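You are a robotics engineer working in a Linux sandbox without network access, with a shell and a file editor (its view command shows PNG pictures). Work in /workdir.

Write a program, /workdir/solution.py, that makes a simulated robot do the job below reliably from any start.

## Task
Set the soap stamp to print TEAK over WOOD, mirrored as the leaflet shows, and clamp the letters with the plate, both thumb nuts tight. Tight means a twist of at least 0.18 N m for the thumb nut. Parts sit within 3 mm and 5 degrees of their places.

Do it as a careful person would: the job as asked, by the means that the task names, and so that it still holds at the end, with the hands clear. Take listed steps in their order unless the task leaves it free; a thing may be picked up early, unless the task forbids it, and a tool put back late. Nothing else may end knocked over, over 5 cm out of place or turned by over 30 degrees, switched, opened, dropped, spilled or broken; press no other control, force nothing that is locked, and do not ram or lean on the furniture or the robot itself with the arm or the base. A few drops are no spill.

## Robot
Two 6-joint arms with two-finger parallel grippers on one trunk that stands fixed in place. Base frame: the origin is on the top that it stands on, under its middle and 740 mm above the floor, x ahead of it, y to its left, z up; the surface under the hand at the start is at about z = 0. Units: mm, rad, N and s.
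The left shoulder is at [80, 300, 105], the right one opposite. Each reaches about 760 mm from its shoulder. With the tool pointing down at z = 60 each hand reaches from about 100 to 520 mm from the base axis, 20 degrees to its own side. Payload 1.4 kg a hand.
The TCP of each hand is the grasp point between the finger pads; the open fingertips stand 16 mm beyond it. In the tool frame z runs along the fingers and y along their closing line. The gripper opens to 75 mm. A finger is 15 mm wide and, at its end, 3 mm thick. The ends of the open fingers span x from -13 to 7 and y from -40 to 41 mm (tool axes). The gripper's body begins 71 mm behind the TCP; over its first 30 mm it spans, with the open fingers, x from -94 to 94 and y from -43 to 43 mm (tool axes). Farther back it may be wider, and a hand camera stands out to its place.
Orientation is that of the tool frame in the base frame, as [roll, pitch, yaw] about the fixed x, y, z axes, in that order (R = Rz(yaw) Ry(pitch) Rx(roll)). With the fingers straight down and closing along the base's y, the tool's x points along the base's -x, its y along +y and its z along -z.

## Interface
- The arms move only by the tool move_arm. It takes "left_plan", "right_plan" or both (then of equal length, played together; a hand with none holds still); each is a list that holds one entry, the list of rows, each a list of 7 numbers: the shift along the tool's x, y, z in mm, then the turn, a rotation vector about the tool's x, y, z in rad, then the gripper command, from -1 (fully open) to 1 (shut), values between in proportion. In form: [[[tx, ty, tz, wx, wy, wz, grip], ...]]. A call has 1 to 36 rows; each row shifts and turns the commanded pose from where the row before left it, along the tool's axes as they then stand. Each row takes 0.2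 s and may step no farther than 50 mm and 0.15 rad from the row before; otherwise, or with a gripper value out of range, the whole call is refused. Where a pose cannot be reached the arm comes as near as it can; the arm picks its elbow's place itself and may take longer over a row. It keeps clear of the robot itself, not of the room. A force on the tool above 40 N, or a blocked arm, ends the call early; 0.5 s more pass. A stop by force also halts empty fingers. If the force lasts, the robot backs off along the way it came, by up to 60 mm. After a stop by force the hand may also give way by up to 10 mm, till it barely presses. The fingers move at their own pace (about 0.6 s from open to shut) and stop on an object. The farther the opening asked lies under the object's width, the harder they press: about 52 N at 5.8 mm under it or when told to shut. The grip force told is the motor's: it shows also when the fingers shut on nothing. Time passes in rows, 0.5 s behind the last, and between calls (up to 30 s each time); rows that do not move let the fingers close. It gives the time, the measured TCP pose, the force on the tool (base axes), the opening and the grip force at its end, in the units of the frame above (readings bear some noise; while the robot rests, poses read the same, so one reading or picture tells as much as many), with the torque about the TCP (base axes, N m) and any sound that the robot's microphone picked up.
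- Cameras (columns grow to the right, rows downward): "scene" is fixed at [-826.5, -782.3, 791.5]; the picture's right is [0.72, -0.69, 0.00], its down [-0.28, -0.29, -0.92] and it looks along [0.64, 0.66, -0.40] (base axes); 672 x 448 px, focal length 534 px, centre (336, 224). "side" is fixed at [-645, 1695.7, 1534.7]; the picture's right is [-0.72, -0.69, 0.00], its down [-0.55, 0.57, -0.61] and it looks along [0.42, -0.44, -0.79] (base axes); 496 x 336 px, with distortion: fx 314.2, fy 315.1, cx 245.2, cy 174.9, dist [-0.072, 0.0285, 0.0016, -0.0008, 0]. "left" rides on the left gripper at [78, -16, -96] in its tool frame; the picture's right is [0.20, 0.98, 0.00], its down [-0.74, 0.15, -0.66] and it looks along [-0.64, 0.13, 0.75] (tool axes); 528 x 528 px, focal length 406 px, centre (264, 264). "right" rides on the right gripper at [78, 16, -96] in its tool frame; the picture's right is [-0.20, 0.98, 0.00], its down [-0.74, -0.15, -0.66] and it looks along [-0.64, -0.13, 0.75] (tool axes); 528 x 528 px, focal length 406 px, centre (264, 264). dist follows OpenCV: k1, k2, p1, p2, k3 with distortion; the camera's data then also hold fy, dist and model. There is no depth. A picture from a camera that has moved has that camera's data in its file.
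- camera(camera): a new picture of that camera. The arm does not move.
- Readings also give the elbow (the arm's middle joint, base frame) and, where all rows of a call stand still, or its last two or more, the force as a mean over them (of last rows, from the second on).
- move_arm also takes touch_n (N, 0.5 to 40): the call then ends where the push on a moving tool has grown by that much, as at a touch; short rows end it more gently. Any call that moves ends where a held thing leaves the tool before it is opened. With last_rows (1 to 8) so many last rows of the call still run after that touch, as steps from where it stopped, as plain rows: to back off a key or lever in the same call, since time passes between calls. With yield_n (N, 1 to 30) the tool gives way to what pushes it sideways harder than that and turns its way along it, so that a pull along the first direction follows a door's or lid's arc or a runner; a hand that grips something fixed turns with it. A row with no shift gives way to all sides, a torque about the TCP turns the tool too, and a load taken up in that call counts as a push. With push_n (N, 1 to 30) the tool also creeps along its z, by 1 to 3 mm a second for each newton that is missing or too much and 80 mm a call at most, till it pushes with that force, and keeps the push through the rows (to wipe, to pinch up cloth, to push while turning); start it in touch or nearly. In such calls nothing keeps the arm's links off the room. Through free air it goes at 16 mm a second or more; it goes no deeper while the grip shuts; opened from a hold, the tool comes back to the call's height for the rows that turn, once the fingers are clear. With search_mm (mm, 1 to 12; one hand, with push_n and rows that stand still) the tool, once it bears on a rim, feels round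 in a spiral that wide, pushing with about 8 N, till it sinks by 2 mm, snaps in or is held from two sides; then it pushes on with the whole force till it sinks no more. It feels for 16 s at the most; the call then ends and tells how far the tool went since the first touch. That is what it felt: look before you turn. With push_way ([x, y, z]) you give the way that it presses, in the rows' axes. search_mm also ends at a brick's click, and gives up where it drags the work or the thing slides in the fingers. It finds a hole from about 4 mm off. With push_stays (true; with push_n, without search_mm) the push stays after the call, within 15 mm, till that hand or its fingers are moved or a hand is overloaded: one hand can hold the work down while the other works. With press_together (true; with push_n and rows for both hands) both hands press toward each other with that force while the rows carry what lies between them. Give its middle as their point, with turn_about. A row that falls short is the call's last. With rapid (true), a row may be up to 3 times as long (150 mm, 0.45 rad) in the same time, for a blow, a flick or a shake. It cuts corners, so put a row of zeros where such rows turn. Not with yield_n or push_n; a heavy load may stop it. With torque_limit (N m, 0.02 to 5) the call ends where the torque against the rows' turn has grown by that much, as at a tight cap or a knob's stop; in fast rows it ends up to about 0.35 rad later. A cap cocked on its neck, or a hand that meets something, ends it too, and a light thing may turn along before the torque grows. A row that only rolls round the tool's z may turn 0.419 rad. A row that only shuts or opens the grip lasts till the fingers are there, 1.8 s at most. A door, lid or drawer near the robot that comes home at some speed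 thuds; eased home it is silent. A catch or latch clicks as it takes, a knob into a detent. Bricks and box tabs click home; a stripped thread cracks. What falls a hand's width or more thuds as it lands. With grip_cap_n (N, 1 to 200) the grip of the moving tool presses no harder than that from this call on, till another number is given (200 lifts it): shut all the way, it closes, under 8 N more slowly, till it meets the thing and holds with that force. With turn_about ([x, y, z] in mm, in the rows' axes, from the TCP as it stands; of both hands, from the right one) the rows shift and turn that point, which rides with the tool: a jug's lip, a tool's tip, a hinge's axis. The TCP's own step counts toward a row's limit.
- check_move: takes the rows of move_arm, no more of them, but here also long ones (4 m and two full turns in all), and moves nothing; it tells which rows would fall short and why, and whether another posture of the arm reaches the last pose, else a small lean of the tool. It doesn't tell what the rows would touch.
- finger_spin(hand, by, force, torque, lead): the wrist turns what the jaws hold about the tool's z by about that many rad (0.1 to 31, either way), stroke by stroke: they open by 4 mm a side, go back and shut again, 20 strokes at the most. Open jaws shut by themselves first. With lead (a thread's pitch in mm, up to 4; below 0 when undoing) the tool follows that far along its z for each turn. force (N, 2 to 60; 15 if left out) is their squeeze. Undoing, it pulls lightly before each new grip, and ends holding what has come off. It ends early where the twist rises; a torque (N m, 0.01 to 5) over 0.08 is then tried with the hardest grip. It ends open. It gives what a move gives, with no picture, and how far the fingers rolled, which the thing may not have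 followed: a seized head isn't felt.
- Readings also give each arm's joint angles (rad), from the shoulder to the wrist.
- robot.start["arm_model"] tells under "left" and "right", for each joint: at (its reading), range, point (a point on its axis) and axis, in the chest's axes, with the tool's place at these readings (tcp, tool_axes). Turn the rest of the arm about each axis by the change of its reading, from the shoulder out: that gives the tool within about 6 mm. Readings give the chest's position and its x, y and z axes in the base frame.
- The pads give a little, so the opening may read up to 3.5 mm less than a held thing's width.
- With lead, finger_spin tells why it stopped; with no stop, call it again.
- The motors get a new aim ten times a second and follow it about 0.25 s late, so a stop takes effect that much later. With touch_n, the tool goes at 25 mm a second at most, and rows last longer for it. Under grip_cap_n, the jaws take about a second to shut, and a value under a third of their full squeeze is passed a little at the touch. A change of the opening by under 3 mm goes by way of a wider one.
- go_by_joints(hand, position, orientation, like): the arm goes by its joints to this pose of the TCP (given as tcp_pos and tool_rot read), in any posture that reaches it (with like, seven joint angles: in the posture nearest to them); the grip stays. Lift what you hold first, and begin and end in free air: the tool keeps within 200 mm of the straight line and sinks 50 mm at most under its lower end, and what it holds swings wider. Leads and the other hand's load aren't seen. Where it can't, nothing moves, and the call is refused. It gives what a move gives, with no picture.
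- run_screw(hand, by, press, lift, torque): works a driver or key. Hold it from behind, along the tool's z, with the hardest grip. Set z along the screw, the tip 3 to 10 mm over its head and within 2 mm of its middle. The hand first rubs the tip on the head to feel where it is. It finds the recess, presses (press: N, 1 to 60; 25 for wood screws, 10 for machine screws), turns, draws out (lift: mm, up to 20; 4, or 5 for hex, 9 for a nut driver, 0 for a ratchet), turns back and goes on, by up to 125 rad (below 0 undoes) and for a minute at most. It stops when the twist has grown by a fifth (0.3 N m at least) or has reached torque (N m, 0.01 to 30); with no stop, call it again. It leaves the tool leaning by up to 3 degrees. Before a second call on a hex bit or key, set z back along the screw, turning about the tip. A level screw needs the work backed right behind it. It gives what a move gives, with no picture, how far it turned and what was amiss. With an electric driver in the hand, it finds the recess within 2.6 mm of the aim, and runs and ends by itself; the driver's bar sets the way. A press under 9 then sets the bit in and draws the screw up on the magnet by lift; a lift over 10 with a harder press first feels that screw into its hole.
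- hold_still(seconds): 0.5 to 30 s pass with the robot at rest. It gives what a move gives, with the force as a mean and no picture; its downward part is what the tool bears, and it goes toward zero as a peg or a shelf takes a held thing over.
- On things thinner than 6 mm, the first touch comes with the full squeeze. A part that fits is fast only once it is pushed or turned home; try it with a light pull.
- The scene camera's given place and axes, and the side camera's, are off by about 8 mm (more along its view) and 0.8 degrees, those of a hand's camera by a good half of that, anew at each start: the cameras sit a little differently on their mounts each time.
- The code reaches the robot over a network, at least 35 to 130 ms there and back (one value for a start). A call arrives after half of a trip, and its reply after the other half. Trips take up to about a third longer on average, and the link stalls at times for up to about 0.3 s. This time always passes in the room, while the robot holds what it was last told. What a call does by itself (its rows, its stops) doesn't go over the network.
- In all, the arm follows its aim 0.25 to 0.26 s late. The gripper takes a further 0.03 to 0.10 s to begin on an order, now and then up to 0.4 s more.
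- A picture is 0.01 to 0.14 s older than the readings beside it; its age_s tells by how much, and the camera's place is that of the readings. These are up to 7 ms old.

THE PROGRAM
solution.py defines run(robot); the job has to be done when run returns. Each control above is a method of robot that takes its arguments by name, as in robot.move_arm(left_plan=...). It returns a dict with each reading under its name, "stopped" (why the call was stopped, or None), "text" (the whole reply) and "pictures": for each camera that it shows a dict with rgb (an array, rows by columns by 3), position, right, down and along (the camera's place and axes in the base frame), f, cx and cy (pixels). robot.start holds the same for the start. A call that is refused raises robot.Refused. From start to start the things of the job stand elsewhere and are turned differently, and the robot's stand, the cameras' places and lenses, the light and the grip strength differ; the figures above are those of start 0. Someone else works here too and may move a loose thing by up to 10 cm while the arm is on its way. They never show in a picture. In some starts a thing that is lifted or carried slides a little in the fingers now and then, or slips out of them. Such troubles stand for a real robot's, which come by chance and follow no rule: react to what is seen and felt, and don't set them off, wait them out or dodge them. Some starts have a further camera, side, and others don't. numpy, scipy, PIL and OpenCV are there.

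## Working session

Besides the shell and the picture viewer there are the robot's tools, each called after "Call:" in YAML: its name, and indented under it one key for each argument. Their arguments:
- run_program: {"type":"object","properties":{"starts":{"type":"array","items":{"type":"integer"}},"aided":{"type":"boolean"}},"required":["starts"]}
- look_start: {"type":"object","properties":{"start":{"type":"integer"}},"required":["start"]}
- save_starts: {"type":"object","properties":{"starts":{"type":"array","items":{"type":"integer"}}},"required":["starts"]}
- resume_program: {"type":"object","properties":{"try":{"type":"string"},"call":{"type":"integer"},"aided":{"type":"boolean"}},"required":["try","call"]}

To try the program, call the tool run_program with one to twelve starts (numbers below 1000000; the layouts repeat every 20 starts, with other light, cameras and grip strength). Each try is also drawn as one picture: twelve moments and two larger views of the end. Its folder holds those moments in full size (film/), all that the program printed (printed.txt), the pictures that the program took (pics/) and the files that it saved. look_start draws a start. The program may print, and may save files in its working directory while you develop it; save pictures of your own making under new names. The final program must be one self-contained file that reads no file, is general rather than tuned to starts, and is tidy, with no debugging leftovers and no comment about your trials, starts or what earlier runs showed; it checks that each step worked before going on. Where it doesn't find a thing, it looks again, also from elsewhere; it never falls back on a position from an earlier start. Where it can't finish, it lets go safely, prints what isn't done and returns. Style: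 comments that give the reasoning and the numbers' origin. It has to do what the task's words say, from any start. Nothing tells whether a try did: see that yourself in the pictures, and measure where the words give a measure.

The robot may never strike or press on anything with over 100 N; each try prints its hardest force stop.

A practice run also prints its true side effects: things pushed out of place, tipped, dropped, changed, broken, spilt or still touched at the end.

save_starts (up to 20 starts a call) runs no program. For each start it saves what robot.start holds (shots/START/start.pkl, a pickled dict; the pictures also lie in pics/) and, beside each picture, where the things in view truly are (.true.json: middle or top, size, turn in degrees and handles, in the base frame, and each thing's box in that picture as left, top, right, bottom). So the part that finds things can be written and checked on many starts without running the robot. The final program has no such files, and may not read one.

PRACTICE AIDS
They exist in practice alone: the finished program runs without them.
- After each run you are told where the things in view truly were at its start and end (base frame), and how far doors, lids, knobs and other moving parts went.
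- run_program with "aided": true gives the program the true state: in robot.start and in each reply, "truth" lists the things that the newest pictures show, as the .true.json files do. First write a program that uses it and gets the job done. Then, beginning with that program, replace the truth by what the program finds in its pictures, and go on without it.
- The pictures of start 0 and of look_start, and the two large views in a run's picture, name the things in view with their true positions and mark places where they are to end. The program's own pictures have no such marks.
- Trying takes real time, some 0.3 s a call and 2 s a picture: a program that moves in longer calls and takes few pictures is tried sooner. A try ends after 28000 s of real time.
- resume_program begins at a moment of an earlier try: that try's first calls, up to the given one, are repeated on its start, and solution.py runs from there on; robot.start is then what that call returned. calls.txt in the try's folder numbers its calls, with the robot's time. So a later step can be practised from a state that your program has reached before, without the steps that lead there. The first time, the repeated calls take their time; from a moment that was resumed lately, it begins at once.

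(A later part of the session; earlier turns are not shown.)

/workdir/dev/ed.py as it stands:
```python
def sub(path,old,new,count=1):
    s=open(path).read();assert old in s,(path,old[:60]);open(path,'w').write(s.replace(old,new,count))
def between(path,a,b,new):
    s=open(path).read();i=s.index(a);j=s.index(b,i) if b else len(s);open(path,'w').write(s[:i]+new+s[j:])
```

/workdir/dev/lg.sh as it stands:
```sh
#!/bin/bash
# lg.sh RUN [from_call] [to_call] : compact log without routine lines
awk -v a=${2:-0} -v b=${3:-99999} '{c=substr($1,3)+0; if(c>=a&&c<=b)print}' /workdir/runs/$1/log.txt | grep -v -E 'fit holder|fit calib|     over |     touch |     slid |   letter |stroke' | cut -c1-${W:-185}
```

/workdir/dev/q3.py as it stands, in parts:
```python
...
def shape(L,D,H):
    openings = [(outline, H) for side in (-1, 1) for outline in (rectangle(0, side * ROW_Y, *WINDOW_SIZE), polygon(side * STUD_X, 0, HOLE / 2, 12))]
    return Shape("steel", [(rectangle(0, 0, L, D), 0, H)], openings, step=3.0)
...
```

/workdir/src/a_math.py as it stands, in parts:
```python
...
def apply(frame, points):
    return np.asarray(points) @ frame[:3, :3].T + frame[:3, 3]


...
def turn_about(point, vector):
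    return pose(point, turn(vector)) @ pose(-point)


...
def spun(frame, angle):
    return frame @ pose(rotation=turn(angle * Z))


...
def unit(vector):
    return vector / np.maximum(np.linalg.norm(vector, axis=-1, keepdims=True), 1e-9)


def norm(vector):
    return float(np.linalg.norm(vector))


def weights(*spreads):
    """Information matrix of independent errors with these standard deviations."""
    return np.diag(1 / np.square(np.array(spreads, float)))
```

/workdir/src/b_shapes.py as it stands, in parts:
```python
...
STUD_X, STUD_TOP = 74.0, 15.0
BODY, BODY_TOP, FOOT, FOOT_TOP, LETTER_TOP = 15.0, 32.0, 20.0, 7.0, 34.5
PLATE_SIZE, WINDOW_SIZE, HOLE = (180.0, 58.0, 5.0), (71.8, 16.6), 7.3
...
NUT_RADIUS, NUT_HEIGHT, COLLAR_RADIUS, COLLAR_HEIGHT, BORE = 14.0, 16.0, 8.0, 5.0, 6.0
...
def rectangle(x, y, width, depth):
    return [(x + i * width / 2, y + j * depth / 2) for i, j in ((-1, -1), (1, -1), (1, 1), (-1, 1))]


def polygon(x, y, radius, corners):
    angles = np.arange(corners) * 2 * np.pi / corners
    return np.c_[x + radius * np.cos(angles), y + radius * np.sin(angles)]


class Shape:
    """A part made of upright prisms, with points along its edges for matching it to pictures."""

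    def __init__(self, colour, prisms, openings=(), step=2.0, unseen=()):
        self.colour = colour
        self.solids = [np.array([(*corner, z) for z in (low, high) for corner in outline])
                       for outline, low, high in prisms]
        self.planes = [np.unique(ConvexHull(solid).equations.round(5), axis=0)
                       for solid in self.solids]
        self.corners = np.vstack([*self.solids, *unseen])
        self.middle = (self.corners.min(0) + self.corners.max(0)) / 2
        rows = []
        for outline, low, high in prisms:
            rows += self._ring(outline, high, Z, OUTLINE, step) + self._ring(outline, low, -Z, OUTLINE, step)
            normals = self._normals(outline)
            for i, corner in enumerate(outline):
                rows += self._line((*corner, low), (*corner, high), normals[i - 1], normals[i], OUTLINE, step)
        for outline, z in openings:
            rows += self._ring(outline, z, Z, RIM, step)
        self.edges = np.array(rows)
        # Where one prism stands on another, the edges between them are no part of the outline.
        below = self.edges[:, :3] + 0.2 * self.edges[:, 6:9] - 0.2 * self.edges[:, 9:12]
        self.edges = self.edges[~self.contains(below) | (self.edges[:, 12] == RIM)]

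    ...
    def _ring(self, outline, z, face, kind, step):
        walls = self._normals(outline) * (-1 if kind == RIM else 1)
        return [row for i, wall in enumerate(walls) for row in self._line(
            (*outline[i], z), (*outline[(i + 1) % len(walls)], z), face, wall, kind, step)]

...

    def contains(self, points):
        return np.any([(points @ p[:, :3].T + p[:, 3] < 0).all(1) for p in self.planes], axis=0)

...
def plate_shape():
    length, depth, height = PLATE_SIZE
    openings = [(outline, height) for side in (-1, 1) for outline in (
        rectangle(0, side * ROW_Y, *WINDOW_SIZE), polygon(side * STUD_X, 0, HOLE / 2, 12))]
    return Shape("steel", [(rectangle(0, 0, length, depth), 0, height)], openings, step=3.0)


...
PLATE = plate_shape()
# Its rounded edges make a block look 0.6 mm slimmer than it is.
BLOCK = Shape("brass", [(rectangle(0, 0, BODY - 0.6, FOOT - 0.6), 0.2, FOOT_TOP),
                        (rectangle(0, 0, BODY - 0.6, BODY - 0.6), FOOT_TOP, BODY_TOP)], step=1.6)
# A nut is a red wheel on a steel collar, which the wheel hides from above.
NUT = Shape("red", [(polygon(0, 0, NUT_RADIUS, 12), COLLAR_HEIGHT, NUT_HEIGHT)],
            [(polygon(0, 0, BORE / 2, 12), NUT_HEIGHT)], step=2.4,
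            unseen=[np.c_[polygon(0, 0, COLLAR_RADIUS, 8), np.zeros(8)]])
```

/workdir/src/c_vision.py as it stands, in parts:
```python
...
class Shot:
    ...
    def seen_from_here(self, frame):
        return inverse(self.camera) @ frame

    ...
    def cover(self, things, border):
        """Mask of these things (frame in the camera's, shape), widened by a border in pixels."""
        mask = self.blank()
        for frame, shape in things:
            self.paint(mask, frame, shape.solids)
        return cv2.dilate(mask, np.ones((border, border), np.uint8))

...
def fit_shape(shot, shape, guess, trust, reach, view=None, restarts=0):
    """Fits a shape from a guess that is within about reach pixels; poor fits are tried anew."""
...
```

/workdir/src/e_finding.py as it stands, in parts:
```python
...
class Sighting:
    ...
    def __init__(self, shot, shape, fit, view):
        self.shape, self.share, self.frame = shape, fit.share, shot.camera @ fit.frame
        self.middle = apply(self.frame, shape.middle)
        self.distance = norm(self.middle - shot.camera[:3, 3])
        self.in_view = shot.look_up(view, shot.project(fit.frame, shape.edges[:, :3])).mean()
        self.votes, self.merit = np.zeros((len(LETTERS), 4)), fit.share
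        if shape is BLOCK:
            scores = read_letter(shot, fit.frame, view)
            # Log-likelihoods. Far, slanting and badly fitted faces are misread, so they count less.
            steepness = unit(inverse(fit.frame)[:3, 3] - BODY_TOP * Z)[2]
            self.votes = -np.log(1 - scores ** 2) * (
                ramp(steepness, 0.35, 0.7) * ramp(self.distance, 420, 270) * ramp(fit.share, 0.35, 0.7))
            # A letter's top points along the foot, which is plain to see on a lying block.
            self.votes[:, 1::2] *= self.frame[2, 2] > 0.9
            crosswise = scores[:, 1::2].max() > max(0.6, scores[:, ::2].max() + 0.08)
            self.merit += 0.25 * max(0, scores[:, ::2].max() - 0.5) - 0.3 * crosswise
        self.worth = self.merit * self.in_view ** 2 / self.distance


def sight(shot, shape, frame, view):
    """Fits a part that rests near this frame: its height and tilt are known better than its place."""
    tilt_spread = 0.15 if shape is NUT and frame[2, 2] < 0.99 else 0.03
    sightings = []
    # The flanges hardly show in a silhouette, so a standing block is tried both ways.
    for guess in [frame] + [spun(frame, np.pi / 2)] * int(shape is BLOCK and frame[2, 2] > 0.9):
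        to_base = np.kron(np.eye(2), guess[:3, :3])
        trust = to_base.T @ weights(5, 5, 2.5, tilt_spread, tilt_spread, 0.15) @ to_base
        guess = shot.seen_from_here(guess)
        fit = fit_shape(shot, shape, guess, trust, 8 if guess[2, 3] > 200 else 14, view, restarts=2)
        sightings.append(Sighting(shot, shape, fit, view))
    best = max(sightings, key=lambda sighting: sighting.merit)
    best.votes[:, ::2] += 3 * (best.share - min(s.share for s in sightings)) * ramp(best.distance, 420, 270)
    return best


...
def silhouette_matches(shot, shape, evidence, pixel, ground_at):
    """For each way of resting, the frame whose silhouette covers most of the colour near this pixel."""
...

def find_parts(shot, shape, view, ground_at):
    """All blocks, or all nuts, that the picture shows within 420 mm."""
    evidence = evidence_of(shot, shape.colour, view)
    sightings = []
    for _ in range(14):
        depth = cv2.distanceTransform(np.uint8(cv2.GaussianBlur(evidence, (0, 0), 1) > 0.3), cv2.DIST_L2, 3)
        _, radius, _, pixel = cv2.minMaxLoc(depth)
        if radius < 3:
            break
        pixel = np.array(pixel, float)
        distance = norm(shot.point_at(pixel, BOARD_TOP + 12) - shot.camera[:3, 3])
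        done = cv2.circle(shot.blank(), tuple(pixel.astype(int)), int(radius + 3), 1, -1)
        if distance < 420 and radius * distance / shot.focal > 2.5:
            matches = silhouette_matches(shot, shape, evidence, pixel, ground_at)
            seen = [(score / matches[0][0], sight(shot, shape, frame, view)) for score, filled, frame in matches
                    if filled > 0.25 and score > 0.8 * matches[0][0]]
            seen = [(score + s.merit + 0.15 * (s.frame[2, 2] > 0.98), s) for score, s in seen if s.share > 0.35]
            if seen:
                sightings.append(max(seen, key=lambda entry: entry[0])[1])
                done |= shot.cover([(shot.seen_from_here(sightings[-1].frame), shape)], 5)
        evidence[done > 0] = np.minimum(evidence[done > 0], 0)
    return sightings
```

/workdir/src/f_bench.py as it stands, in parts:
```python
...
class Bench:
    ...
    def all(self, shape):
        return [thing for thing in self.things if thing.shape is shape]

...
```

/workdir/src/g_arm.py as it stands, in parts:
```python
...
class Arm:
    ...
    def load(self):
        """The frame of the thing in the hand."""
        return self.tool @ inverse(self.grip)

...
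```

```bash
cd /workdir; cat > dev/n3.py <<'E'
import pickle,sys,numpy as np
np.set_printoptions(precision=2,suppress=True,linewidth=200)
L,M=pickle.load(open(f'/workdir/runs/{sys.argv[1]}/meta.pkl','rb'))
for c,side,aim,lag,st,held,f in L:
    if int(sys.argv[2])<=c<=int(sys.argv[3]) and (c%int(sys.argv[4])==0): print(c,side,aim[:3,3].round(1),'yaw %.0f'%np.degrees(np.arctan2(aim[1,0],aim[0,0])),aim[:3,:3]@lag[:3],np.degrees(lag[3:]),f)
E
python3 dev/n3.py 019_start41 645 800 7; echo; python3 dev/n3.py 019_start50 380 785 17; grep -c stroke runs/019_start50/log.txt; grep -E "stroke" runs/019_start50/log.txt | sed -n '1,4p;18,24p' ; grep -E "PLAN red" -A1 runs/019_start50/log.txt | cut -c1-170; sed -n '/c791/,$p' runs/019_start41/log.txt | cut -c1-170; cat src/d_kin.py
```

```text
651 left [397.5  -3.3  61. ] yaw -105 [-0.   -0.3  -0.23] [-0.12 -0.12  0.29] [ 1.4 -0.7 -0.1]
658 left [399.4  -3.9  58.1] yaw -165 [-0.19 -0.34  1.54] [ 0.36  0.1  -0.08] [-1.   1.2 -1.1]
665 left [399.4  -3.9  57.7] yaw -165 [ 0.1  -0.84  1.76] [ 0.66 -0.32 -0.59] [ 2.  -0.5  4.8]
672 left [397.5  -3.3  60.2] yaw -105 [-1.41 -0.09 -0.61] [ 0.17 -0.    0.  ] [ 1.7 -1.  -0.1]
679 left [397.5  -3.3  59.9] yaw -105 [-1.81  1.72 -0.58] [-0.12 -0.12  0.29] [ 0.6 -0.5  0. ]
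686 left [399.4  -3.8  58.9] yaw -165 [-1.18  1.04  2.4 ] [ 0.2  -0.08 -0.53] [-2.   0.9 -0.3]
693 left [399.4  -3.8  58.6] yaw -165 [-0.49  0.45  1.32] [ 0.43 -0.44 -0.93] [ 1.1 -1.7 -0.4]
700 left [397.5  -3.3  59. ] yaw -105 [-2.22  0.93  1.55] [ 0.28 -0.11  0.06] [ 3.5 -2.   0.5]
707 left [397.5  -3.3  58.7] yaw -105 [-2.62  1.13  1.78] [ 0.17 -0.11 -0.  ] [ 2.2 -1.2 -0.5]
714 left [399.4  -3.9  57.8] yaw -165 [ 0.3  -0.24  2.55] [ 0.42 -0.54 -0.3 ] [-0.8  0.9 -1.3]
721 left [399.4  -3.9  57.4] yaw -165 [-1.   -0.13  1.88] [ 0.77 -0.66 -0.69] [-2.   1.1 -0.1]
728 left [397.5  -3.3  57.9] yaw -105 [-2.43  1.04  3.01] [ 0.29 -0.29 -0.  ] [-1.3  1.8  0.4]
735 left [397.5  -3.3  57.6] yaw -105 [-3.53  0.94  2.23] [ 0.12 -0.29 -0.12] [ 1.8 -0.2  0.5]
742 left [399.4  -3.9  56.6] yaw -165 [-2.41  1.08  4.  ] [ 0.43 -0.32 -0.64] [-2.1  1.3 -0.8]
749 left [399.4  -3.9  56.3] yaw -165 [-1.42 -0.02  3.02] [ 0.94 -0.84 -0.69] [-2.2  1.6 -0.3]
756 left [397.5  -3.4  56.7] yaw -105 [-2.94  0.65  2.76] [ 0.99 -0.12 -0.29] [ 0.2  1.1 -0.2]
763 left [397.5  -3.4  56.4] yaw -105 [-5.35  1.96  3.19] [ 0.28 -0.    0.17] [ 2.5 -1.9  0.3]
770 left [399.4  -3.9  55.5] yaw -165 [-1.43 -0.71  4.35] [ 0.94 -0.72 -0.58] [-4.4  2.4 -1.1]
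777 left [399.4  -3.9  55.1] yaw -165 [-1.93 -0.4   4.58] [ 1.   -1.01 -0.57] [-0.1  1.2  0.6]
784 left [397.6  -3.4  55.6] yaw -105 [-2.25  1.47  4.12] [ 1.17 -0.12 -0.4 ] [-0.2  1.1  1. ]
791 left [399.4  -3.9  54.5] yaw -165 [-5.64  1.51  5.5 ] [ 0.25 -0.71 -0.29] [ 2.5 -1.   0.4]
798 left [394.6  -4.   79.2] yaw -151 [-0.13 -0.01 -0.67] [-0.  0. -0.] [-3.7  4.  -0.8]

391 right [ 448.4 -141.9   97.5] yaw -149 [ 0.47 -0.27  0.9 ] [ 0.2  -0.03 -0.42] [ 0.2 -0.1  0.5]
408 right [388.6 -43.7  83.9] yaw 120 [-0.52  0.51 -0.69] [ 0.12 -0.09  0.04] [1.6 1.  0.6]
425 right [389.7 -37.8  60.1] yaw -30 [-0.01 -2.   -0.68] [-0.34  0.27  0.37] [1.1 1.3 0.6]
442 right [389.7 -37.8  57.7] yaw -30 [ 0.77 -1.25 -0.44] [0.06 0.2  0.09] [2.6 3.2 0.9]
459 right [389.5 -37.5  54.9] yaw -59 [ 1.7  -2.43 -0.04] [ 0.06  0.04 -0.33] [0.  0.6 0.4]
476 right [ 493.9 -139.1   61.4] yaw -60 [ 0.21 -0.95  2.24] [ 0.13  0.42 -0.17] [0.9 1.8 6.4]
493 right [ 495.4 -143.7   61.1] yaw -61 [-0.2   0.5  -2.37] [-0.23 -0.05  0.23] [ 0.4  0.6 -0.1]
510 right [ 495.4 -143.7   60.7] yaw -61 [ 0.99 -0.31 -2.24] [-0.4   0.06  0.17] [-1.3 -0.6  0. ]
527 right [ 495.1 -143.5   59.9] yaw -90 [ 1.1  -0.76 -1.97] [-0.36  0.15 -0.09] [-1.6 -1.  -0.4]
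544 right [ 495.1 -143.5   59.5] yaw -90 [ 1.6  -1.07 -2.94] [-0.13  0.21  0.19] [ 1.1  1.3 -0.2]
561 right [ 495.4 -143.7   59.7] yaw -61 [ 0.88 -0.93 -2.97] [-0.35  0.08  0.57] [ 1.3  0.9 -0.1]
578 right [ 495.4 -143.7   59.3] yaw -61 [ 0.87  0.07 -2.25] [-0.4   0.06  0.11] [-1.8 -1.4  0.3]
595 right [ 495.1 -143.5   58.5] yaw -90 [ 1.08 -1.09 -4.47] [-0.53  0.37 -0.1 ] [-3.3 -2.  -0.8]
612 right [ 495.1 -143.5   58.1] yaw -90 [ 2.28 -0.79 -3.44] [-0.13  0.15 -0.03] [ 1.9  0.8 -0.5]
629 right [ 495.4 -143.7   58.3] yaw -61 [ 3.26 -1.35 -4.97] [-0.29  0.07  0.46] [0.6 0.8 1. ]
646 right [ 495.4 -143.6   57.9] yaw -61 [ 2.06 -1.25 -5.84] [-0.52  0.36  0.39] [ 0.8  0.2 -0.4]
663 right [ 495.1 -143.5   57.1] yaw -90 [ 0.96 -0.81 -7.47] [-0.76  0.43 -0.33] [-2.5 -1.9 -0.1]
680 right [ 495.1 -143.5   56.7] yaw -90 [ 2.46 -1.31 -5.14] [-0.47  0.44  0.19] [-2.2 -0.7 -1.1]
697 right [ 495.5 -143.6   56.9] yaw -61 [ 4.44 -0.67 -7.27] [-0.29  0.29  0.22] [1.5 0.8 0. ]
714 right [ 495.5 -143.6   56.5] yaw -61 [ 2.54 -1.87 -7.23] [-0.92  0.59  0.38] [ 0.7 -0.2 -0.2]
731 right [ 495.2 -143.5   55.7] yaw -90 [ 1.74 -1.83 -7.46] [-1.05  0.72  0.07] [-4.  -1.2  0. ]
748 right [ 495.2 -143.5   55.3] yaw -90 [ 2.24 -0.13 -7.63] [-0.65  0.43 -0.21] [1.5 0.6 0.5]
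765 right [ 495.5 -143.6   55.5] yaw -61 [ 5.13  1.11 -7.66] [-0.4  -0.04  0.4 ] [2.4 1.9 2.9]
782 right [ 497.  -143.8   47.4] yaw -63 [-0.6 -1.3  0.3] [-0.06  0.22 -0.69] [ 0.4  0.3 -0.1]
88
[c419 p113 t867]    stroke 3.67 False 26.2 [-0.15  0.08  0.05]
[c423 p113 t883]    stroke 7.33 False 26.2 [-0.05  0.08  0.06]
[c427 p113 t900]    stroke 11.0 False 26.2 [-0.01 -0.04  0.  ]
[c431 p113 t916]    stroke 14.65 False 26.2 [ 0.07 -0.32  0.04]
[c499 p117 t1102]    stroke 3.09 False 26.5 [0.13 0.58 0.03]
[c503 p117 t1110]    stroke 3.61 False 26.5 [0.11 0.22 0.04]
[c507 p117 t1117]    stroke 4.12 False 26.5 [0.01 0.25 0.04]
[c511 p117 t1125]    stroke 4.64 False 26.7 [0.05 0.03 0.03]
[c515 p117 t1132]    stroke 5.15 False 26.7 [-0.02  0.55 -0.02]
[c519 p117 t1139]    stroke 5.67 False 26.7 [-0.03  0.11  0.01]
[c523 p117 t1147]    stroke 6.18 False 26.7 [-0.13  0.35  0.05]
[c396 p109 t809] PLAN red None 0.00 w4.0 [226. -60.  18.] yaw 7 tilt 1 | true nut d=[-0.4 -1.1  1.1] yaw 159.0 tilt 0
[c396 p109 t809]      right direct 40.0 [0. 0. 0.] grip [ 0.  0. 23.] z [ 0.  0. -1.] joints [ 60.  16. 107.  56.  90. -23.] cpu 41
--
[c464 p113 t1038] PLAN red None 0.00 w2.9 [ 402. -314.   16.] yaw 1 tilt 0 | true nut d=[-2.9  1.3 -0.9] yaw -33.0 tilt 0
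[c464 p113 t1038]      right direct 40.0 [0. 0. 0.] grip [ 0.  0. 23.] z [ 0.  0. -1.] joints [  1.  27.  92.  59.  91. -16.] cpu 43
[c791 p164 t1495]   LAG left [-5.64  1.51  5.5 ] [ 0.25 -0.71 -0.29] [ 2.5 -1.   0.4]
[c792 p164 t1498]   LAG left [-6.06  1.17  5.15] [0.58 0.06 0.11] [-1.1  0.  -1.2]
[c793 p164 t1499]   LAG left [-3.46 -0.23  5.05] [ 1.39  0.17 -0.  ] [ 2.6 -2.2  1.1]
[c794 p164 t1504] move_arm stop: stopped in row 16 (left hand): the torque grew by the amount asked; the commanded pose is now the measured one | stopped in row 16 (left 
[c794 p164 t1504]   LAG left [-2.95 -1.27  5.86] [ 1.21 -0.58 -0.18] [ 3.7 -1.8  2.9]
[c795 p164 t1506]    twist [-0.18  0.13 -0.01  0.18 -0.23  2.34] [-0.13 -0.19  0.31] [-3.2  1.5  1. ] 26.8
[c795 p164 t1506]    stroke 38.14 True 26.8 [-0.13 -0.19  0.31]
[c799 p164 t1515] END real 1839 cpu 49
# ----------------------------------------------------------------------------------------------
# The arms' geometry, from robot.start["arm_model"] taken back to zero angles
# ----------------------------------------------------------------------------------------------

BASE = {side: np.array([60.0, -300.0 * sign, 105.0]) for side, sign in HANDED.items()}
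SHOULDER, UPPER_ARM, FOREARM, WRIST_DROP = 20.0, 264.0, np.array([245.0, 0, 60.0]), 74.0
WRIST_TO_TCP = np.array([44.0, 0, 166.3])
LOWEST = np.array([-2.583, -1.536, 0.45, -1.536, 0.035, -2.059])      # at 0.24 the elbow is straight
HIGHEST = np.array([3.019, 2.059, 3.054, 1.536, 3.107, 2.059])
DOWN = np.diag([-1.0, 1.0, -1.0])       # fingers down, the camera looking along the base's x


def forward(side, joints):
    sign = HANDED[side]
    swing, shoulder, elbow, bend, lean, roll = joints
    pitch = turn((shoulder + elbow + bend - np.pi) * Y)
    wrist = (SHOULDER * X + turn(shoulder * Y) @ (UPPER_ARM * Z)
             + turn((shoulder + elbow - np.pi / 2) * Y) @ FOREARM - pitch @ (WRIST_DROP * Z))
    tool = pitch @ turn(-sign * (lean - np.pi / 2) * X) @ turn(-sign * roll * Z) @ DOWN
    return pose(BASE[side], turn(sign * swing * Z)) @ pose(wrist + tool @ WRIST_TO_TCP, tool)


def corner_angle(side, other_side, opposite):
    return np.arccos(np.clip((side ** 2 + other_side ** 2 - opposite ** 2) / (2 * side * other_side), -1, 1))


def backward(side, tool):
    """Joint angles for a tool pose, or for an array of them. Out of reach, the elbow is past its limit."""
    sign = HANDED[side]
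    wrist = tool[..., :3, 3] - tool[..., :3, :3] @ WRIST_TO_TCP - BASE[side]
    swing = np.arctan2(wrist[..., 1], wrist[..., 0])
    axes = tool[..., :3, :3] @ DOWN
    cos, sin = np.cos(swing)[..., None], np.sin(swing)[..., None]
    ahead, across = cos * axes[..., 0, :] + sin * axes[..., 1, :], cos * axes[..., 1, :] - sin * axes[..., 0, :]
    pitch = np.arctan2(ahead[..., 2], axes[..., 2, 2])
    lean, roll = -np.arcsin(np.clip(across[..., 2], -1, 1)), np.arctan2(across[..., 0], across[..., 1])
    out = np.hypot(wrist[..., 0], wrist[..., 1]) - SHOULDER + WRIST_DROP * np.sin(pitch)
    up = wrist[..., 2] + WRIST_DROP * np.cos(pitch)
    span, forearm = np.hypot(out, up), norm(FOREARM)
    shoulder = np.arctan2(out, up) - corner_angle(UPPER_ARM, span, forearm)
    elbow = np.pi - corner_angle(UPPER_ARM, forearm, span) + np.arctan2(FOREARM[2], FOREARM[0])
    return np.stack([sign * swing, shoulder, elbow, pitch + np.pi - shoulder - elbow,
                     np.pi / 2 - sign * lean, -sign * roll], -1)
```

```bash
cd /workdir; cp -r src /tmp/src_before; cat > /tmp/e1.py <<'E'
exec(open('/workdir/dev/ed.py').read())
p='src/b_shapes.py'
between(p,'class Shape:','        rows = []\n        for outline, low, high in prisms:','''def prism_corners(outline, low, high):
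    return np.array([(*corner, z) for z in (low, high) for corner in outline])


class Shape:
    """A part made of upright prisms, with points along its edges for matching it to pictures.

    Extras are further prisms of it, whose own edges don't show clearly.
    """

    def __init__(self, colour, prisms, openings=(), step=2.0, extras=()):
        self.colour = colour
        self.solids = [prism_corners(*prism) for prism in prisms]
        self.bulk = self.solids + [prism_corners(*prism) for prism in extras]
        self.planes = [np.unique(ConvexHull(solid).equations.round(5), axis=0) for solid in self.bulk]
        self.corners = np.vstack(self.bulk)
        self.middle = (self.corners.min(0) + self.corners.max(0)) / 2
''')
sub(p,'''    return Shape("steel", [(rectangle(0, 0, length, depth), 0, height)], openings, step=3.0)''',
'''    return Shape("steel", [(rectangle(0, 0, length - ROUNDING, depth - ROUNDING), 0, height)], openings, step=3.0)''')
between(p,'# Its rounded edges make a block','''# A nut is a red wheel''','''BLOCK = Shape("brass", [(rectangle(0, 0, BODY - ROUNDING, FOOT - ROUNDING), 0.2, FOOT_TOP),
                        (rectangle(0, 0, BODY - ROUNDING, BODY - ROUNDING), FOOT_TOP, BODY_TOP)], step=1.6,
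              extras=[(rectangle(0, 0, LETTER_SIZE, LETTER_SIZE), BODY_TOP + 0.2, LETTER_TOP)])
''')
sub(p,'''            unseen=[np.c_[polygon(0, 0, COLLAR_RADIUS, 8), np.zeros(8)]])''','''            extras=[(polygon(0, 0, COLLAR_RADIUS, 8), 0, COLLAR_HEIGHT - 0.2)])''')
sub(p,'BODY, BODY_TOP, FOOT, FOOT_TOP, LETTER_TOP = 15.0, 32.0, 20.0, 7.0, 34.5','BODY, BODY_TOP, FOOT, FOOT_TOP, LETTER_SIZE, LETTER_TOP = 15.0, 32.0, 20.0, 7.0, 12.0, 34.5\nROUNDING = 0.6          # by so much their rounded edges make blocks and plate look slimmer')
E
cat dev/ed.py; python3 /tmp/e1.py; python3 dev/vb.py build '019_*'; time python3 dev/v1.py
```

```text
def sub(path,old,new,count=1):
    s=open(path).read();assert old in s,(path,old[:60]);open(path,'w').write(s.replace(old,new,count))
def between(path,a,b,new):
    s=open(path).read();i=s.index(a);j=s.index(b,i) if b else len(s);open(path,'w').write(s[:i]+new+s[j:])
1707 4443
standing 503 share pct [0.53 0.69 0.76 0.85] ov [0. 0. 0. 0.] <.7: 34 yaw>8: 7 yaw>45 5 tilt [0.71 1.4  3.22] dz [-4.12 -2.09 -0.35  1.64  3.45]
lying 47 share pct [0.62 0.7  0.78 0.89] ov [0. 0. 0. 0.] <.7: 3 yaw>8: 0 yaw>45 0 tilt [0.52 1.77 4.27] dz [-4.88 -3.07 -0.78  0.28  0.96]
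nuts 58 share pct [0.59 0.69 0.73 0.77] ov [0. 0. 0. 0.] <.7: 6 yaw>8: 0 yaw>45 0 tilt [0.41 0.94 8.55] dz [-1.4  -0.67  0.13  1.07  1.8 ]
real	0m41.965s
user	1m17.170s
sys	0m3.249s
```

```bash
cd /workdir; python3 - <<'E'
import glob,json
for s in range(20):
    T={}
    for f in glob.glob(f'shots/{s}/**/*.true.json',recursive=True):
        d=json.load(open(f));d=d if isinstance(d,list) else d.get('things',d)
        for t in d: T[(t['name'],tuple(t['centre']))]=t
    print(s,len(T),''.join(sorted(k[0][7] for k in T if 'block' in k[0])),[(k[0],t['tilt'],k[1]) for k,t in T.items() if t.get('tilt',0)>5 and 'leaflet' not in k[0]])
E
```

```text
0 16 aeiklnootw [('letter e block', 97, (165.0, 0.0, 9.0))]
1 16 adeiklnootw []
2 16 adeiklnootw [('letter e block', 90, (558.0, 252.0, 8.0))]
3 16 adeiklnootw [('letter o block', 97, (181.0, 47.0, 9.0)), ('thumb nut', 13, (205.0, -155.0, 10.0))]
4 16 adeiklnootw []
5 16 adeiklnootw []
6 16 adeiklnootw []
7 16 adeiklnootw []
8 16 adeiklnootw [('thumb nut', 40, (206.0, -169.0, 11.0))]
9 15 adeiklnow []
10 15 adiklnootw []
11 16 adeiklnoot []
12 16 adeilnootw []
13 16 adeiklnootw []
14 16 adeiklnootw [('letter o block', 97, (180.0, -161.0, 9.0))]
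15 16 adeiklnootw [('thumb nut', 51, (209.0, -18.0, 12.0))]
16 16 adeiklnootw [('letter w block', 90, (192.0, 62.0, 8.0))]
17 16 adiklnootw []
18 16 adeiklnootw [('letter t block', 90, (195.0, -145.0, 8.0))]
19 16 adeiklnootw [('letter w block', 97, (549.0, 269.0, 9.0))]
```

```bash
cd /workdir; cat > /tmp/e2.py <<'E'
exec(open('/workdir/dev/ed.py').read())
p='src/b_shapes.py'
sub(p,'''        rows = []
        for outline, low, high in prisms:
            rows += self._ring(outline, high''','''        # It rests on those faces of its hull over which its middle lies.
        hull = np.unique(ConvexHull(self.corners).equations.round(5), axis=0)
        feet = self.middle - hull[:, :3] * (hull @ np.r_[self.middle, 1])[:, None]
        self.ups = -hull[(feet @ hull[:, :3].T + hull[:, 3] < 0.01).all(1), :3]
        rows = []
        for outline, low, high in prisms:
            rows += self._ring(outline, high''')
sub(p,'''    def contains(self, points):''','''    def levelled(self, frame, within=np.inf):
        """The frame turned to the nearest way of resting, unless that moves a corner by more than so many mm."""
        axis = np.cross(frame[:3, :3] @ self.ups[(self.ups @ frame[2, :3]).argmax()], Z)
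        level = turn_about(apply(frame, self.middle), unit(axis) * np.arcsin(norm(axis))) @ frame
        return level if np.abs(apply(level, self.corners) - apply(frame, self.corners)).max() < within else frame

    def leans(self, frame):
        return not np.allclose(self.levelled(frame), frame, atol=0.01)

    def contains(self, points):''')
p='src/e_finding.py'
sub(p,'''        self.shape, self.share, self.frame = shape, fit.share, shot.camera @ fit.frame
''','''        # A tilt that is within the error of a fit is taken for such an error.
        self.shape, self.share, self.frame = shape, fit.share, shape.levelled(shot.camera @ fit.frame, 2.2)
''')
between(p,'def sight(','''        guess = shot.seen_from_here(guess)
        fit = fit_shape(shot, shape, guess, trust, 8''','''def sight(shot, shape, frame, view, leaning=False):
    """Fits a part near this frame. Unless it leans on something, its height and tilt are known better than its place."""
    height, tilt = (4, 0.2) if leaning or shape.leans(frame) else (2.5, 0.03)
    sightings = []
    # The flanges hardly show in a silhouette, so a standing block is tried both ways.
    for guess in [frame] + [spun(frame, np.pi / 2)] * int(shape is BLOCK and frame[2, 2] > 0.9):
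        to_base = np.kron(np.eye(2), guess[:3, :3])
        trust = to_base.T @ weights(5, 5, height, tilt, tilt, 0.15) @ to_base
''')
between(p,'''            matches = silhouette_matches(shot''','''                done |= shot.cover''','''            sighting = likeliest(shot, shape, view, silhouette_matches(shot, shape, evidence, pixel, ground_at))
            if sighting is not None:
                sightings.append(sighting)
''')
sub(p,"done |= shot.cover([(shot.seen_from_here(sightings[-1].frame), shape)], 5)","done |= shot.cover([(shot.seen_from_here(sighting.frame), shape)], 5)")
sub(p,'''def find_parts(''','''def likeliest(shot, shape, view, matches):
    """The best sighting from these matches, if any. Most parts stand, and few lean on something."""
    best, best_odds = None, 0
    for leaning, (score, filled, frame) in itertools.product((False, True), matches):
        if filled < 0.25 or score < 0.8 * matches[0][0] or leaning and (frame[2, 2] > 0.98 or best and best.share > 0.7):
            continue
        sighting = sight(shot, shape, frame, view, leaning)
        odds = score / matches[0][0] + sighting.merit + 0.15 * (sighting.frame[2, 2] > 0.98) - 0.1 * leaning
        if sighting.share > 0.35 and odds > best_odds:
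            best, best_odds = sighting, odds
    return best


def find_parts(''')
E
python3 /tmp/e2.py; cat > /tmp/t.py <<'E'
def dbg(*a):pass
exec(open('/workdir/dev/lib.py').read())
for s in (BLOCK,NUT,PLATE): print(s.ups.round(3))
E
python3 /tmp/t.py; cat dev/q5.py; cat dev/lib.py; dev/lg.sh 019_start45 160 200 | head; grep -i "w block" runs/019_start45/*.txt | head -3
```

```text
[[ 1.    0.    0.  ]
 [ 0.    0.99 -0.1 ]
 [ 0.    0.    1.  ]
 [ 0.    0.   -1.  ]
 [ 0.   -0.99 -0.1 ]
 [-1.   -0.   -0.  ]]
[[ 0.97  0.26 -0.  ]
 [ 0.97 -0.26 -0.  ]
 [ 0.71  0.71 -0.  ]
 [ 0.71 -0.71  0.  ]
 [ 0.26  0.97  0.  ]
 [ 0.26 -0.97 -0.  ]
 [-0.    0.    1.  ]
 [ 0.    0.   -1.  ]
 [-0.26  0.97 -0.  ]
 [-0.26 -0.97  0.  ]
 [-0.71  0.71 -0.  ]
 [-0.71 -0.71  0.  ]
 [-0.97  0.26 -0.  ]
 [-0.97 -0.26  0.  ]]
[[ 1. -0. -0.]
 [-0.  1. -0.]
 [ 0.  0.  1.]
 [-0. -0. -1.]
 [-0. -1. -0.]
 [-1. -0. -0.]]
def dbg(*a):pass
exec(open('/workdir/dev/lib.py').read())
run=sys.argv[1];pt=np.array([float(x) for x in sys.argv[2].split(',')]);M=load_run(run)
ims=[]
for p in map(int,sys.argv[3].split(',')):
    j,a,m=job_of(run,p);shot=load_shot(m);view=j.view_past_load(a,shot)
    nxt=[k for k in M if k['pic']==p+1]
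    print(p,'after:',[(l,f[:3,3].round(),round(float(np.degrees(np.arccos(np.clip(f[2,2],-1,1)))))) for c,f,l,ip in (nxt[0]['things'] if nxt else []) if norm(f[:3,3]-pt)<45])
    im=big(shot)
    for s in find_parts(shot,BLOCK,view,j.bench.ground_at):
        if norm(s.middle-pt)<40:
            sc=read_letter(shot,shot.seen_from_here(s.frame),view);o=np.argsort(-sc,axis=None)[:4]
            print('   ',s.middle.round(),'tilt %.0f yaw %.0f'%(np.degrees(np.arccos(s.frame[2,2])),yaw_of(s.frame)/DEG),'share %.2f merit %.2f view %.2f d %.0f steep %.2f'%(s.share,s.merit,s.in_view,s.distance,unit(inverse(shot.seen_from_here(s.frame))[:3, 3] - BODY_TOP * Z)[2]),[(LETTERS[i//4],i%4,round(sc.flat[i],2)) for i in map(int,o)],'votes %.2f'%s.votes.max())
            overlay(im,shot,BLOCK,shot.seen_from_here(s.frame),view=view)
    im=np.clip(255*(im/255.)**.7,0,255).astype('u1')
    ims.append(label(cv2.resize(cropat(im,shot.pixel_of(pt),150,2),(390,390)),f'p{p}'))
mont(ims,4)
import glob,pickle,time,sys
for _f in sorted(glob.glob('/workdir/src/[a-z]_*.py')): exec(compile(open(_f).read(),_f,'exec'))
np.set_printoptions(precision=2,suppress=True,linewidth=170)
def big(shot,k=2): return cv2.resize(np.clip(shot.rgb[:,:,::-1],0,255).astype('u1'),None,fx=k,fy=k,interpolation=cv2.INTER_CUBIC)
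def overlay(im,shot,shape,frame,k=2,view=None,r=14):
    m=match_edges(shot,shape,frame,shot.open_view() if view is None else view,2,True)
    if m is None: return im
    u=shot.project(frame,m[0]);res=((m[1]-u)*m[2]).sum(1)
    for p,e in zip(u,res): cv2.circle(im,tuple(np.round(((p+.5)*k-.5)*16).astype(int)),r,(0,255,0) if abs(e)<.9 else (0,0,255),-1,cv2.LINE_AA,4)
    return im
def cropat(im,u,h,k): return cv2.getRectSubPix(im,(h*k,h*k),(float((u[0]+.5)*k),float((u[1]+.5)*k)))[::-1,::-1].copy()
def mont(ims,cols,path='/workdir/pics/m.png'):
    h,w=ims[0].shape[:2];M=np.zeros((-(-len(ims)//cols)*h,cols*w,3),'u1')
    for k,i in enumerate(ims): M[k//cols*h:k//cols*h+h,k%cols*w:k%cols*w+w]=i if i.ndim==3 else i[...,None]
    cv2.imwrite(path,M)
def label(im,t): cv2.putText(im,t,(2,12),0,.4,(0,255,255),1);return im
import json
from PIL import Image
def load_run(run):
    LAG,META=pickle.load(open(f'/workdir/runs/{run}/meta.pkl','rb'))
    for m in META: m['run']=run
    return META
def load_shot(m,final=None):
    P=sorted([p for p in glob.glob(f"/workdir/runs/{m['run']}/pics/*.png") if not p.split('/')[-1].startswith('000')],key=lambda p:int(p.split('/')[-1].split('_')[0]))
    f=P[m['pic']-1];c=json.load(open(f[:-3]+'json'));c['rgb']=np.array(Image.open(f).convert('RGB'))
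    k=final or m
    s=Shot(c,m['side'],m['opening'],k['white']);s.hand=k['hand'];s.camera=m['camera'];s.joints=backward(s.side,s.reading@inverse(MOUNT[s.side]));return s
class FakeRobot:
    class Refused(Exception): pass
    def __init__(s): s.start=pickle.load(open('/workdir/shots/0/start.pkl','rb'))
_SH={'brass':BLOCK,'red':NUT,'steel':PLATE}
def job_at(m):
    "A Job as it stood at a picture of a run (errors as usual unless a state is given)"
    j=Job(FakeRobot());j.bench.set_holder(m['holder'])
    for c,f,l,ip in m['things']:
        t=Thing(_SH[c],f);t.in_place=ip;j.bench.things.append(t)
        if l: t.votes[LETTERS.index(l),0]=3
    a=[a for a in j.arms if a.side==m['side']][0];a.hand=m['hand'];a.width=m['opening']
    a.reading=a.aim=forward(a.side,a.joints_for(m['camera']@m['hand']))
    return j,a
def load_state(path):
    S=pickle.load(open(path,'rb'));j=Job(FakeRobot())
    def th(d):
        t=Thing(_SH[d['shape']],d['frame']);t.__dict__.update({**d,'shape':t.shape});return t
    j.bench.__dict__.update({**S['bench'],'things':[th(d) for d in S['bench']['things']]});j.bench.set_holder(j.bench.holder)
    for a,d in zip(j.arms,S['arms']):
        s=Shot.__new__(Shot);s.__dict__.update(d['open_shot']);a.__dict__.update({**d,'open_shot':s,'held':d['held'] and th(d['held'])})
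    return j,S['truth']
def true_layout(s):
    tr=[]
    for c in ('scene','side','left','right'):
        try: t=json.load(open(f'/workdir/shots/{s}/pics/000_{c}.true.json'))
        except FileNotFoundError: continue
        for x in (t if isinstance(t,list) else t['things']):
            if not any(y['name']==x['name'] and y['centre']==x['centre'] for y in tr): tr.append(x)
    return tr
def true_job(s,seed=None,flip=0):
    tr=true_layout(s);j=Job(FakeRobot());h=[t for t in tr if t['name']=='type holder'][0]
    j.bench.set_holder(lying_flat(*h['centre'][:2],HOLDER_TOP,h['yaw']*DEG));rng=np.random.default_rng(seed)
    for a in j.arms:
        if seed is not None: a.errors=USUAL_ERRORS+ERROR_SPREADS*rng.normal(size=18)*np.r_[[.8]*6,[.5]*12]
        a.open_shot=Shot(j.robot.start['pictures'][a.side],a.side,75,np.ones(3))
    for t in tr:
        n=t['name'];sh=BLOCK if 'block' in n else NUT if 'nut' in n else PLATE if 'plate' in n else None
        if sh is None: continue
        R=turn(t['yaw']*DEG*Z)@turn((1-2*flip)*t['tilt']*DEG*(Y if t['tilt']==90 else X))
        f=pose(np.array(t['centre'])-R@sh.middle,R)
        low=apply(f,sh.corners)[:,2].min();f[2,3]+=(t['foot_top_z'][0] if t['tilt']<5 else max(t['foot_top_z'][0],j.bench.ground_at(f[:3,3]) if sh is BLOCK else 0))-low
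        th=Thing(sh,f);th.worth=.004
        if sh is BLOCK: th.votes[LETTERS.index(n[7].upper()),0]=3
        j.bench.things.append(th)
    j.bench.search_anew();return j

def job_of(run,pic):
    "Job as at a picture, with the calibration of the survey"
    j,truth=load_state(f'/workdir/runs/{run}/state_survey.pkl');m=[m for m in load_run(run) if m['pic']==pic][0]
    j.bench.things=[]
    for c,f,l,ip in m['things']:
        t=Thing(_SH[c],f);t.in_place=ip;t.worth=.004;j.bench.things.append(t)
        if l: t.votes[LETTERS.index(l),0]=3
    a=[a for a in j.arms if a.side==m['side']][0];a.width=m['opening'];a.reading=a.aim=forward(a.side,a.joints_for(m['camera']@m['hand']))
    if m['held']: a.held=Thing(_SH[m['held']],a.tool@inverse(m['grip']));a.grip=a.first_grip=m['grip']
    return j,a,m
def th(t): return f"{t.shape.colour} {t.letter} {t.lead:.2f} {t.middle.round()} yaw {yaw_of(t.frame)/DEG:.0f} tilt {np.arccos(np.clip(t.frame[2,2],-1,1))/DEG:.0f}"
[c161 p54 t311]   take W 2.43 w4.2 [-0.48  0.79  1.68] [-0.45 -0.36  0.82] | true  w  d=[-3.1  2.  -0.9] yaw 45.0 tilt 0
[c163 p55 t314]   take W 2.91 w5.0 [-0.2   0.91  0.04] [-1.09  0.92 -0.65] | true  w  d=[-2.9  2.7 -2.5] yaw 45.0 tilt 0
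[c165 p55 t317]   grip w 13.0 miss [ 0.06 -1.05  0.41] [0.2  0.35 0.13] f [0.6 0.3 0.1]
[c167 p56 t318]   fit hold 0.85 46 [-0.32  1.07  0.56] [-0.87 -0.11 -0.21]
[c168 p56 t323] move_arm stop: stopped in row 18 (left hand): the held thing left the tool; the commanded pose is now the measured one | stopped in row 18 (left hand): the held thing le
[c168 p56 t323] SETBACK stopped in row 18 (left hand): the held thing left the tool; the commanded pose is now the measured one
```

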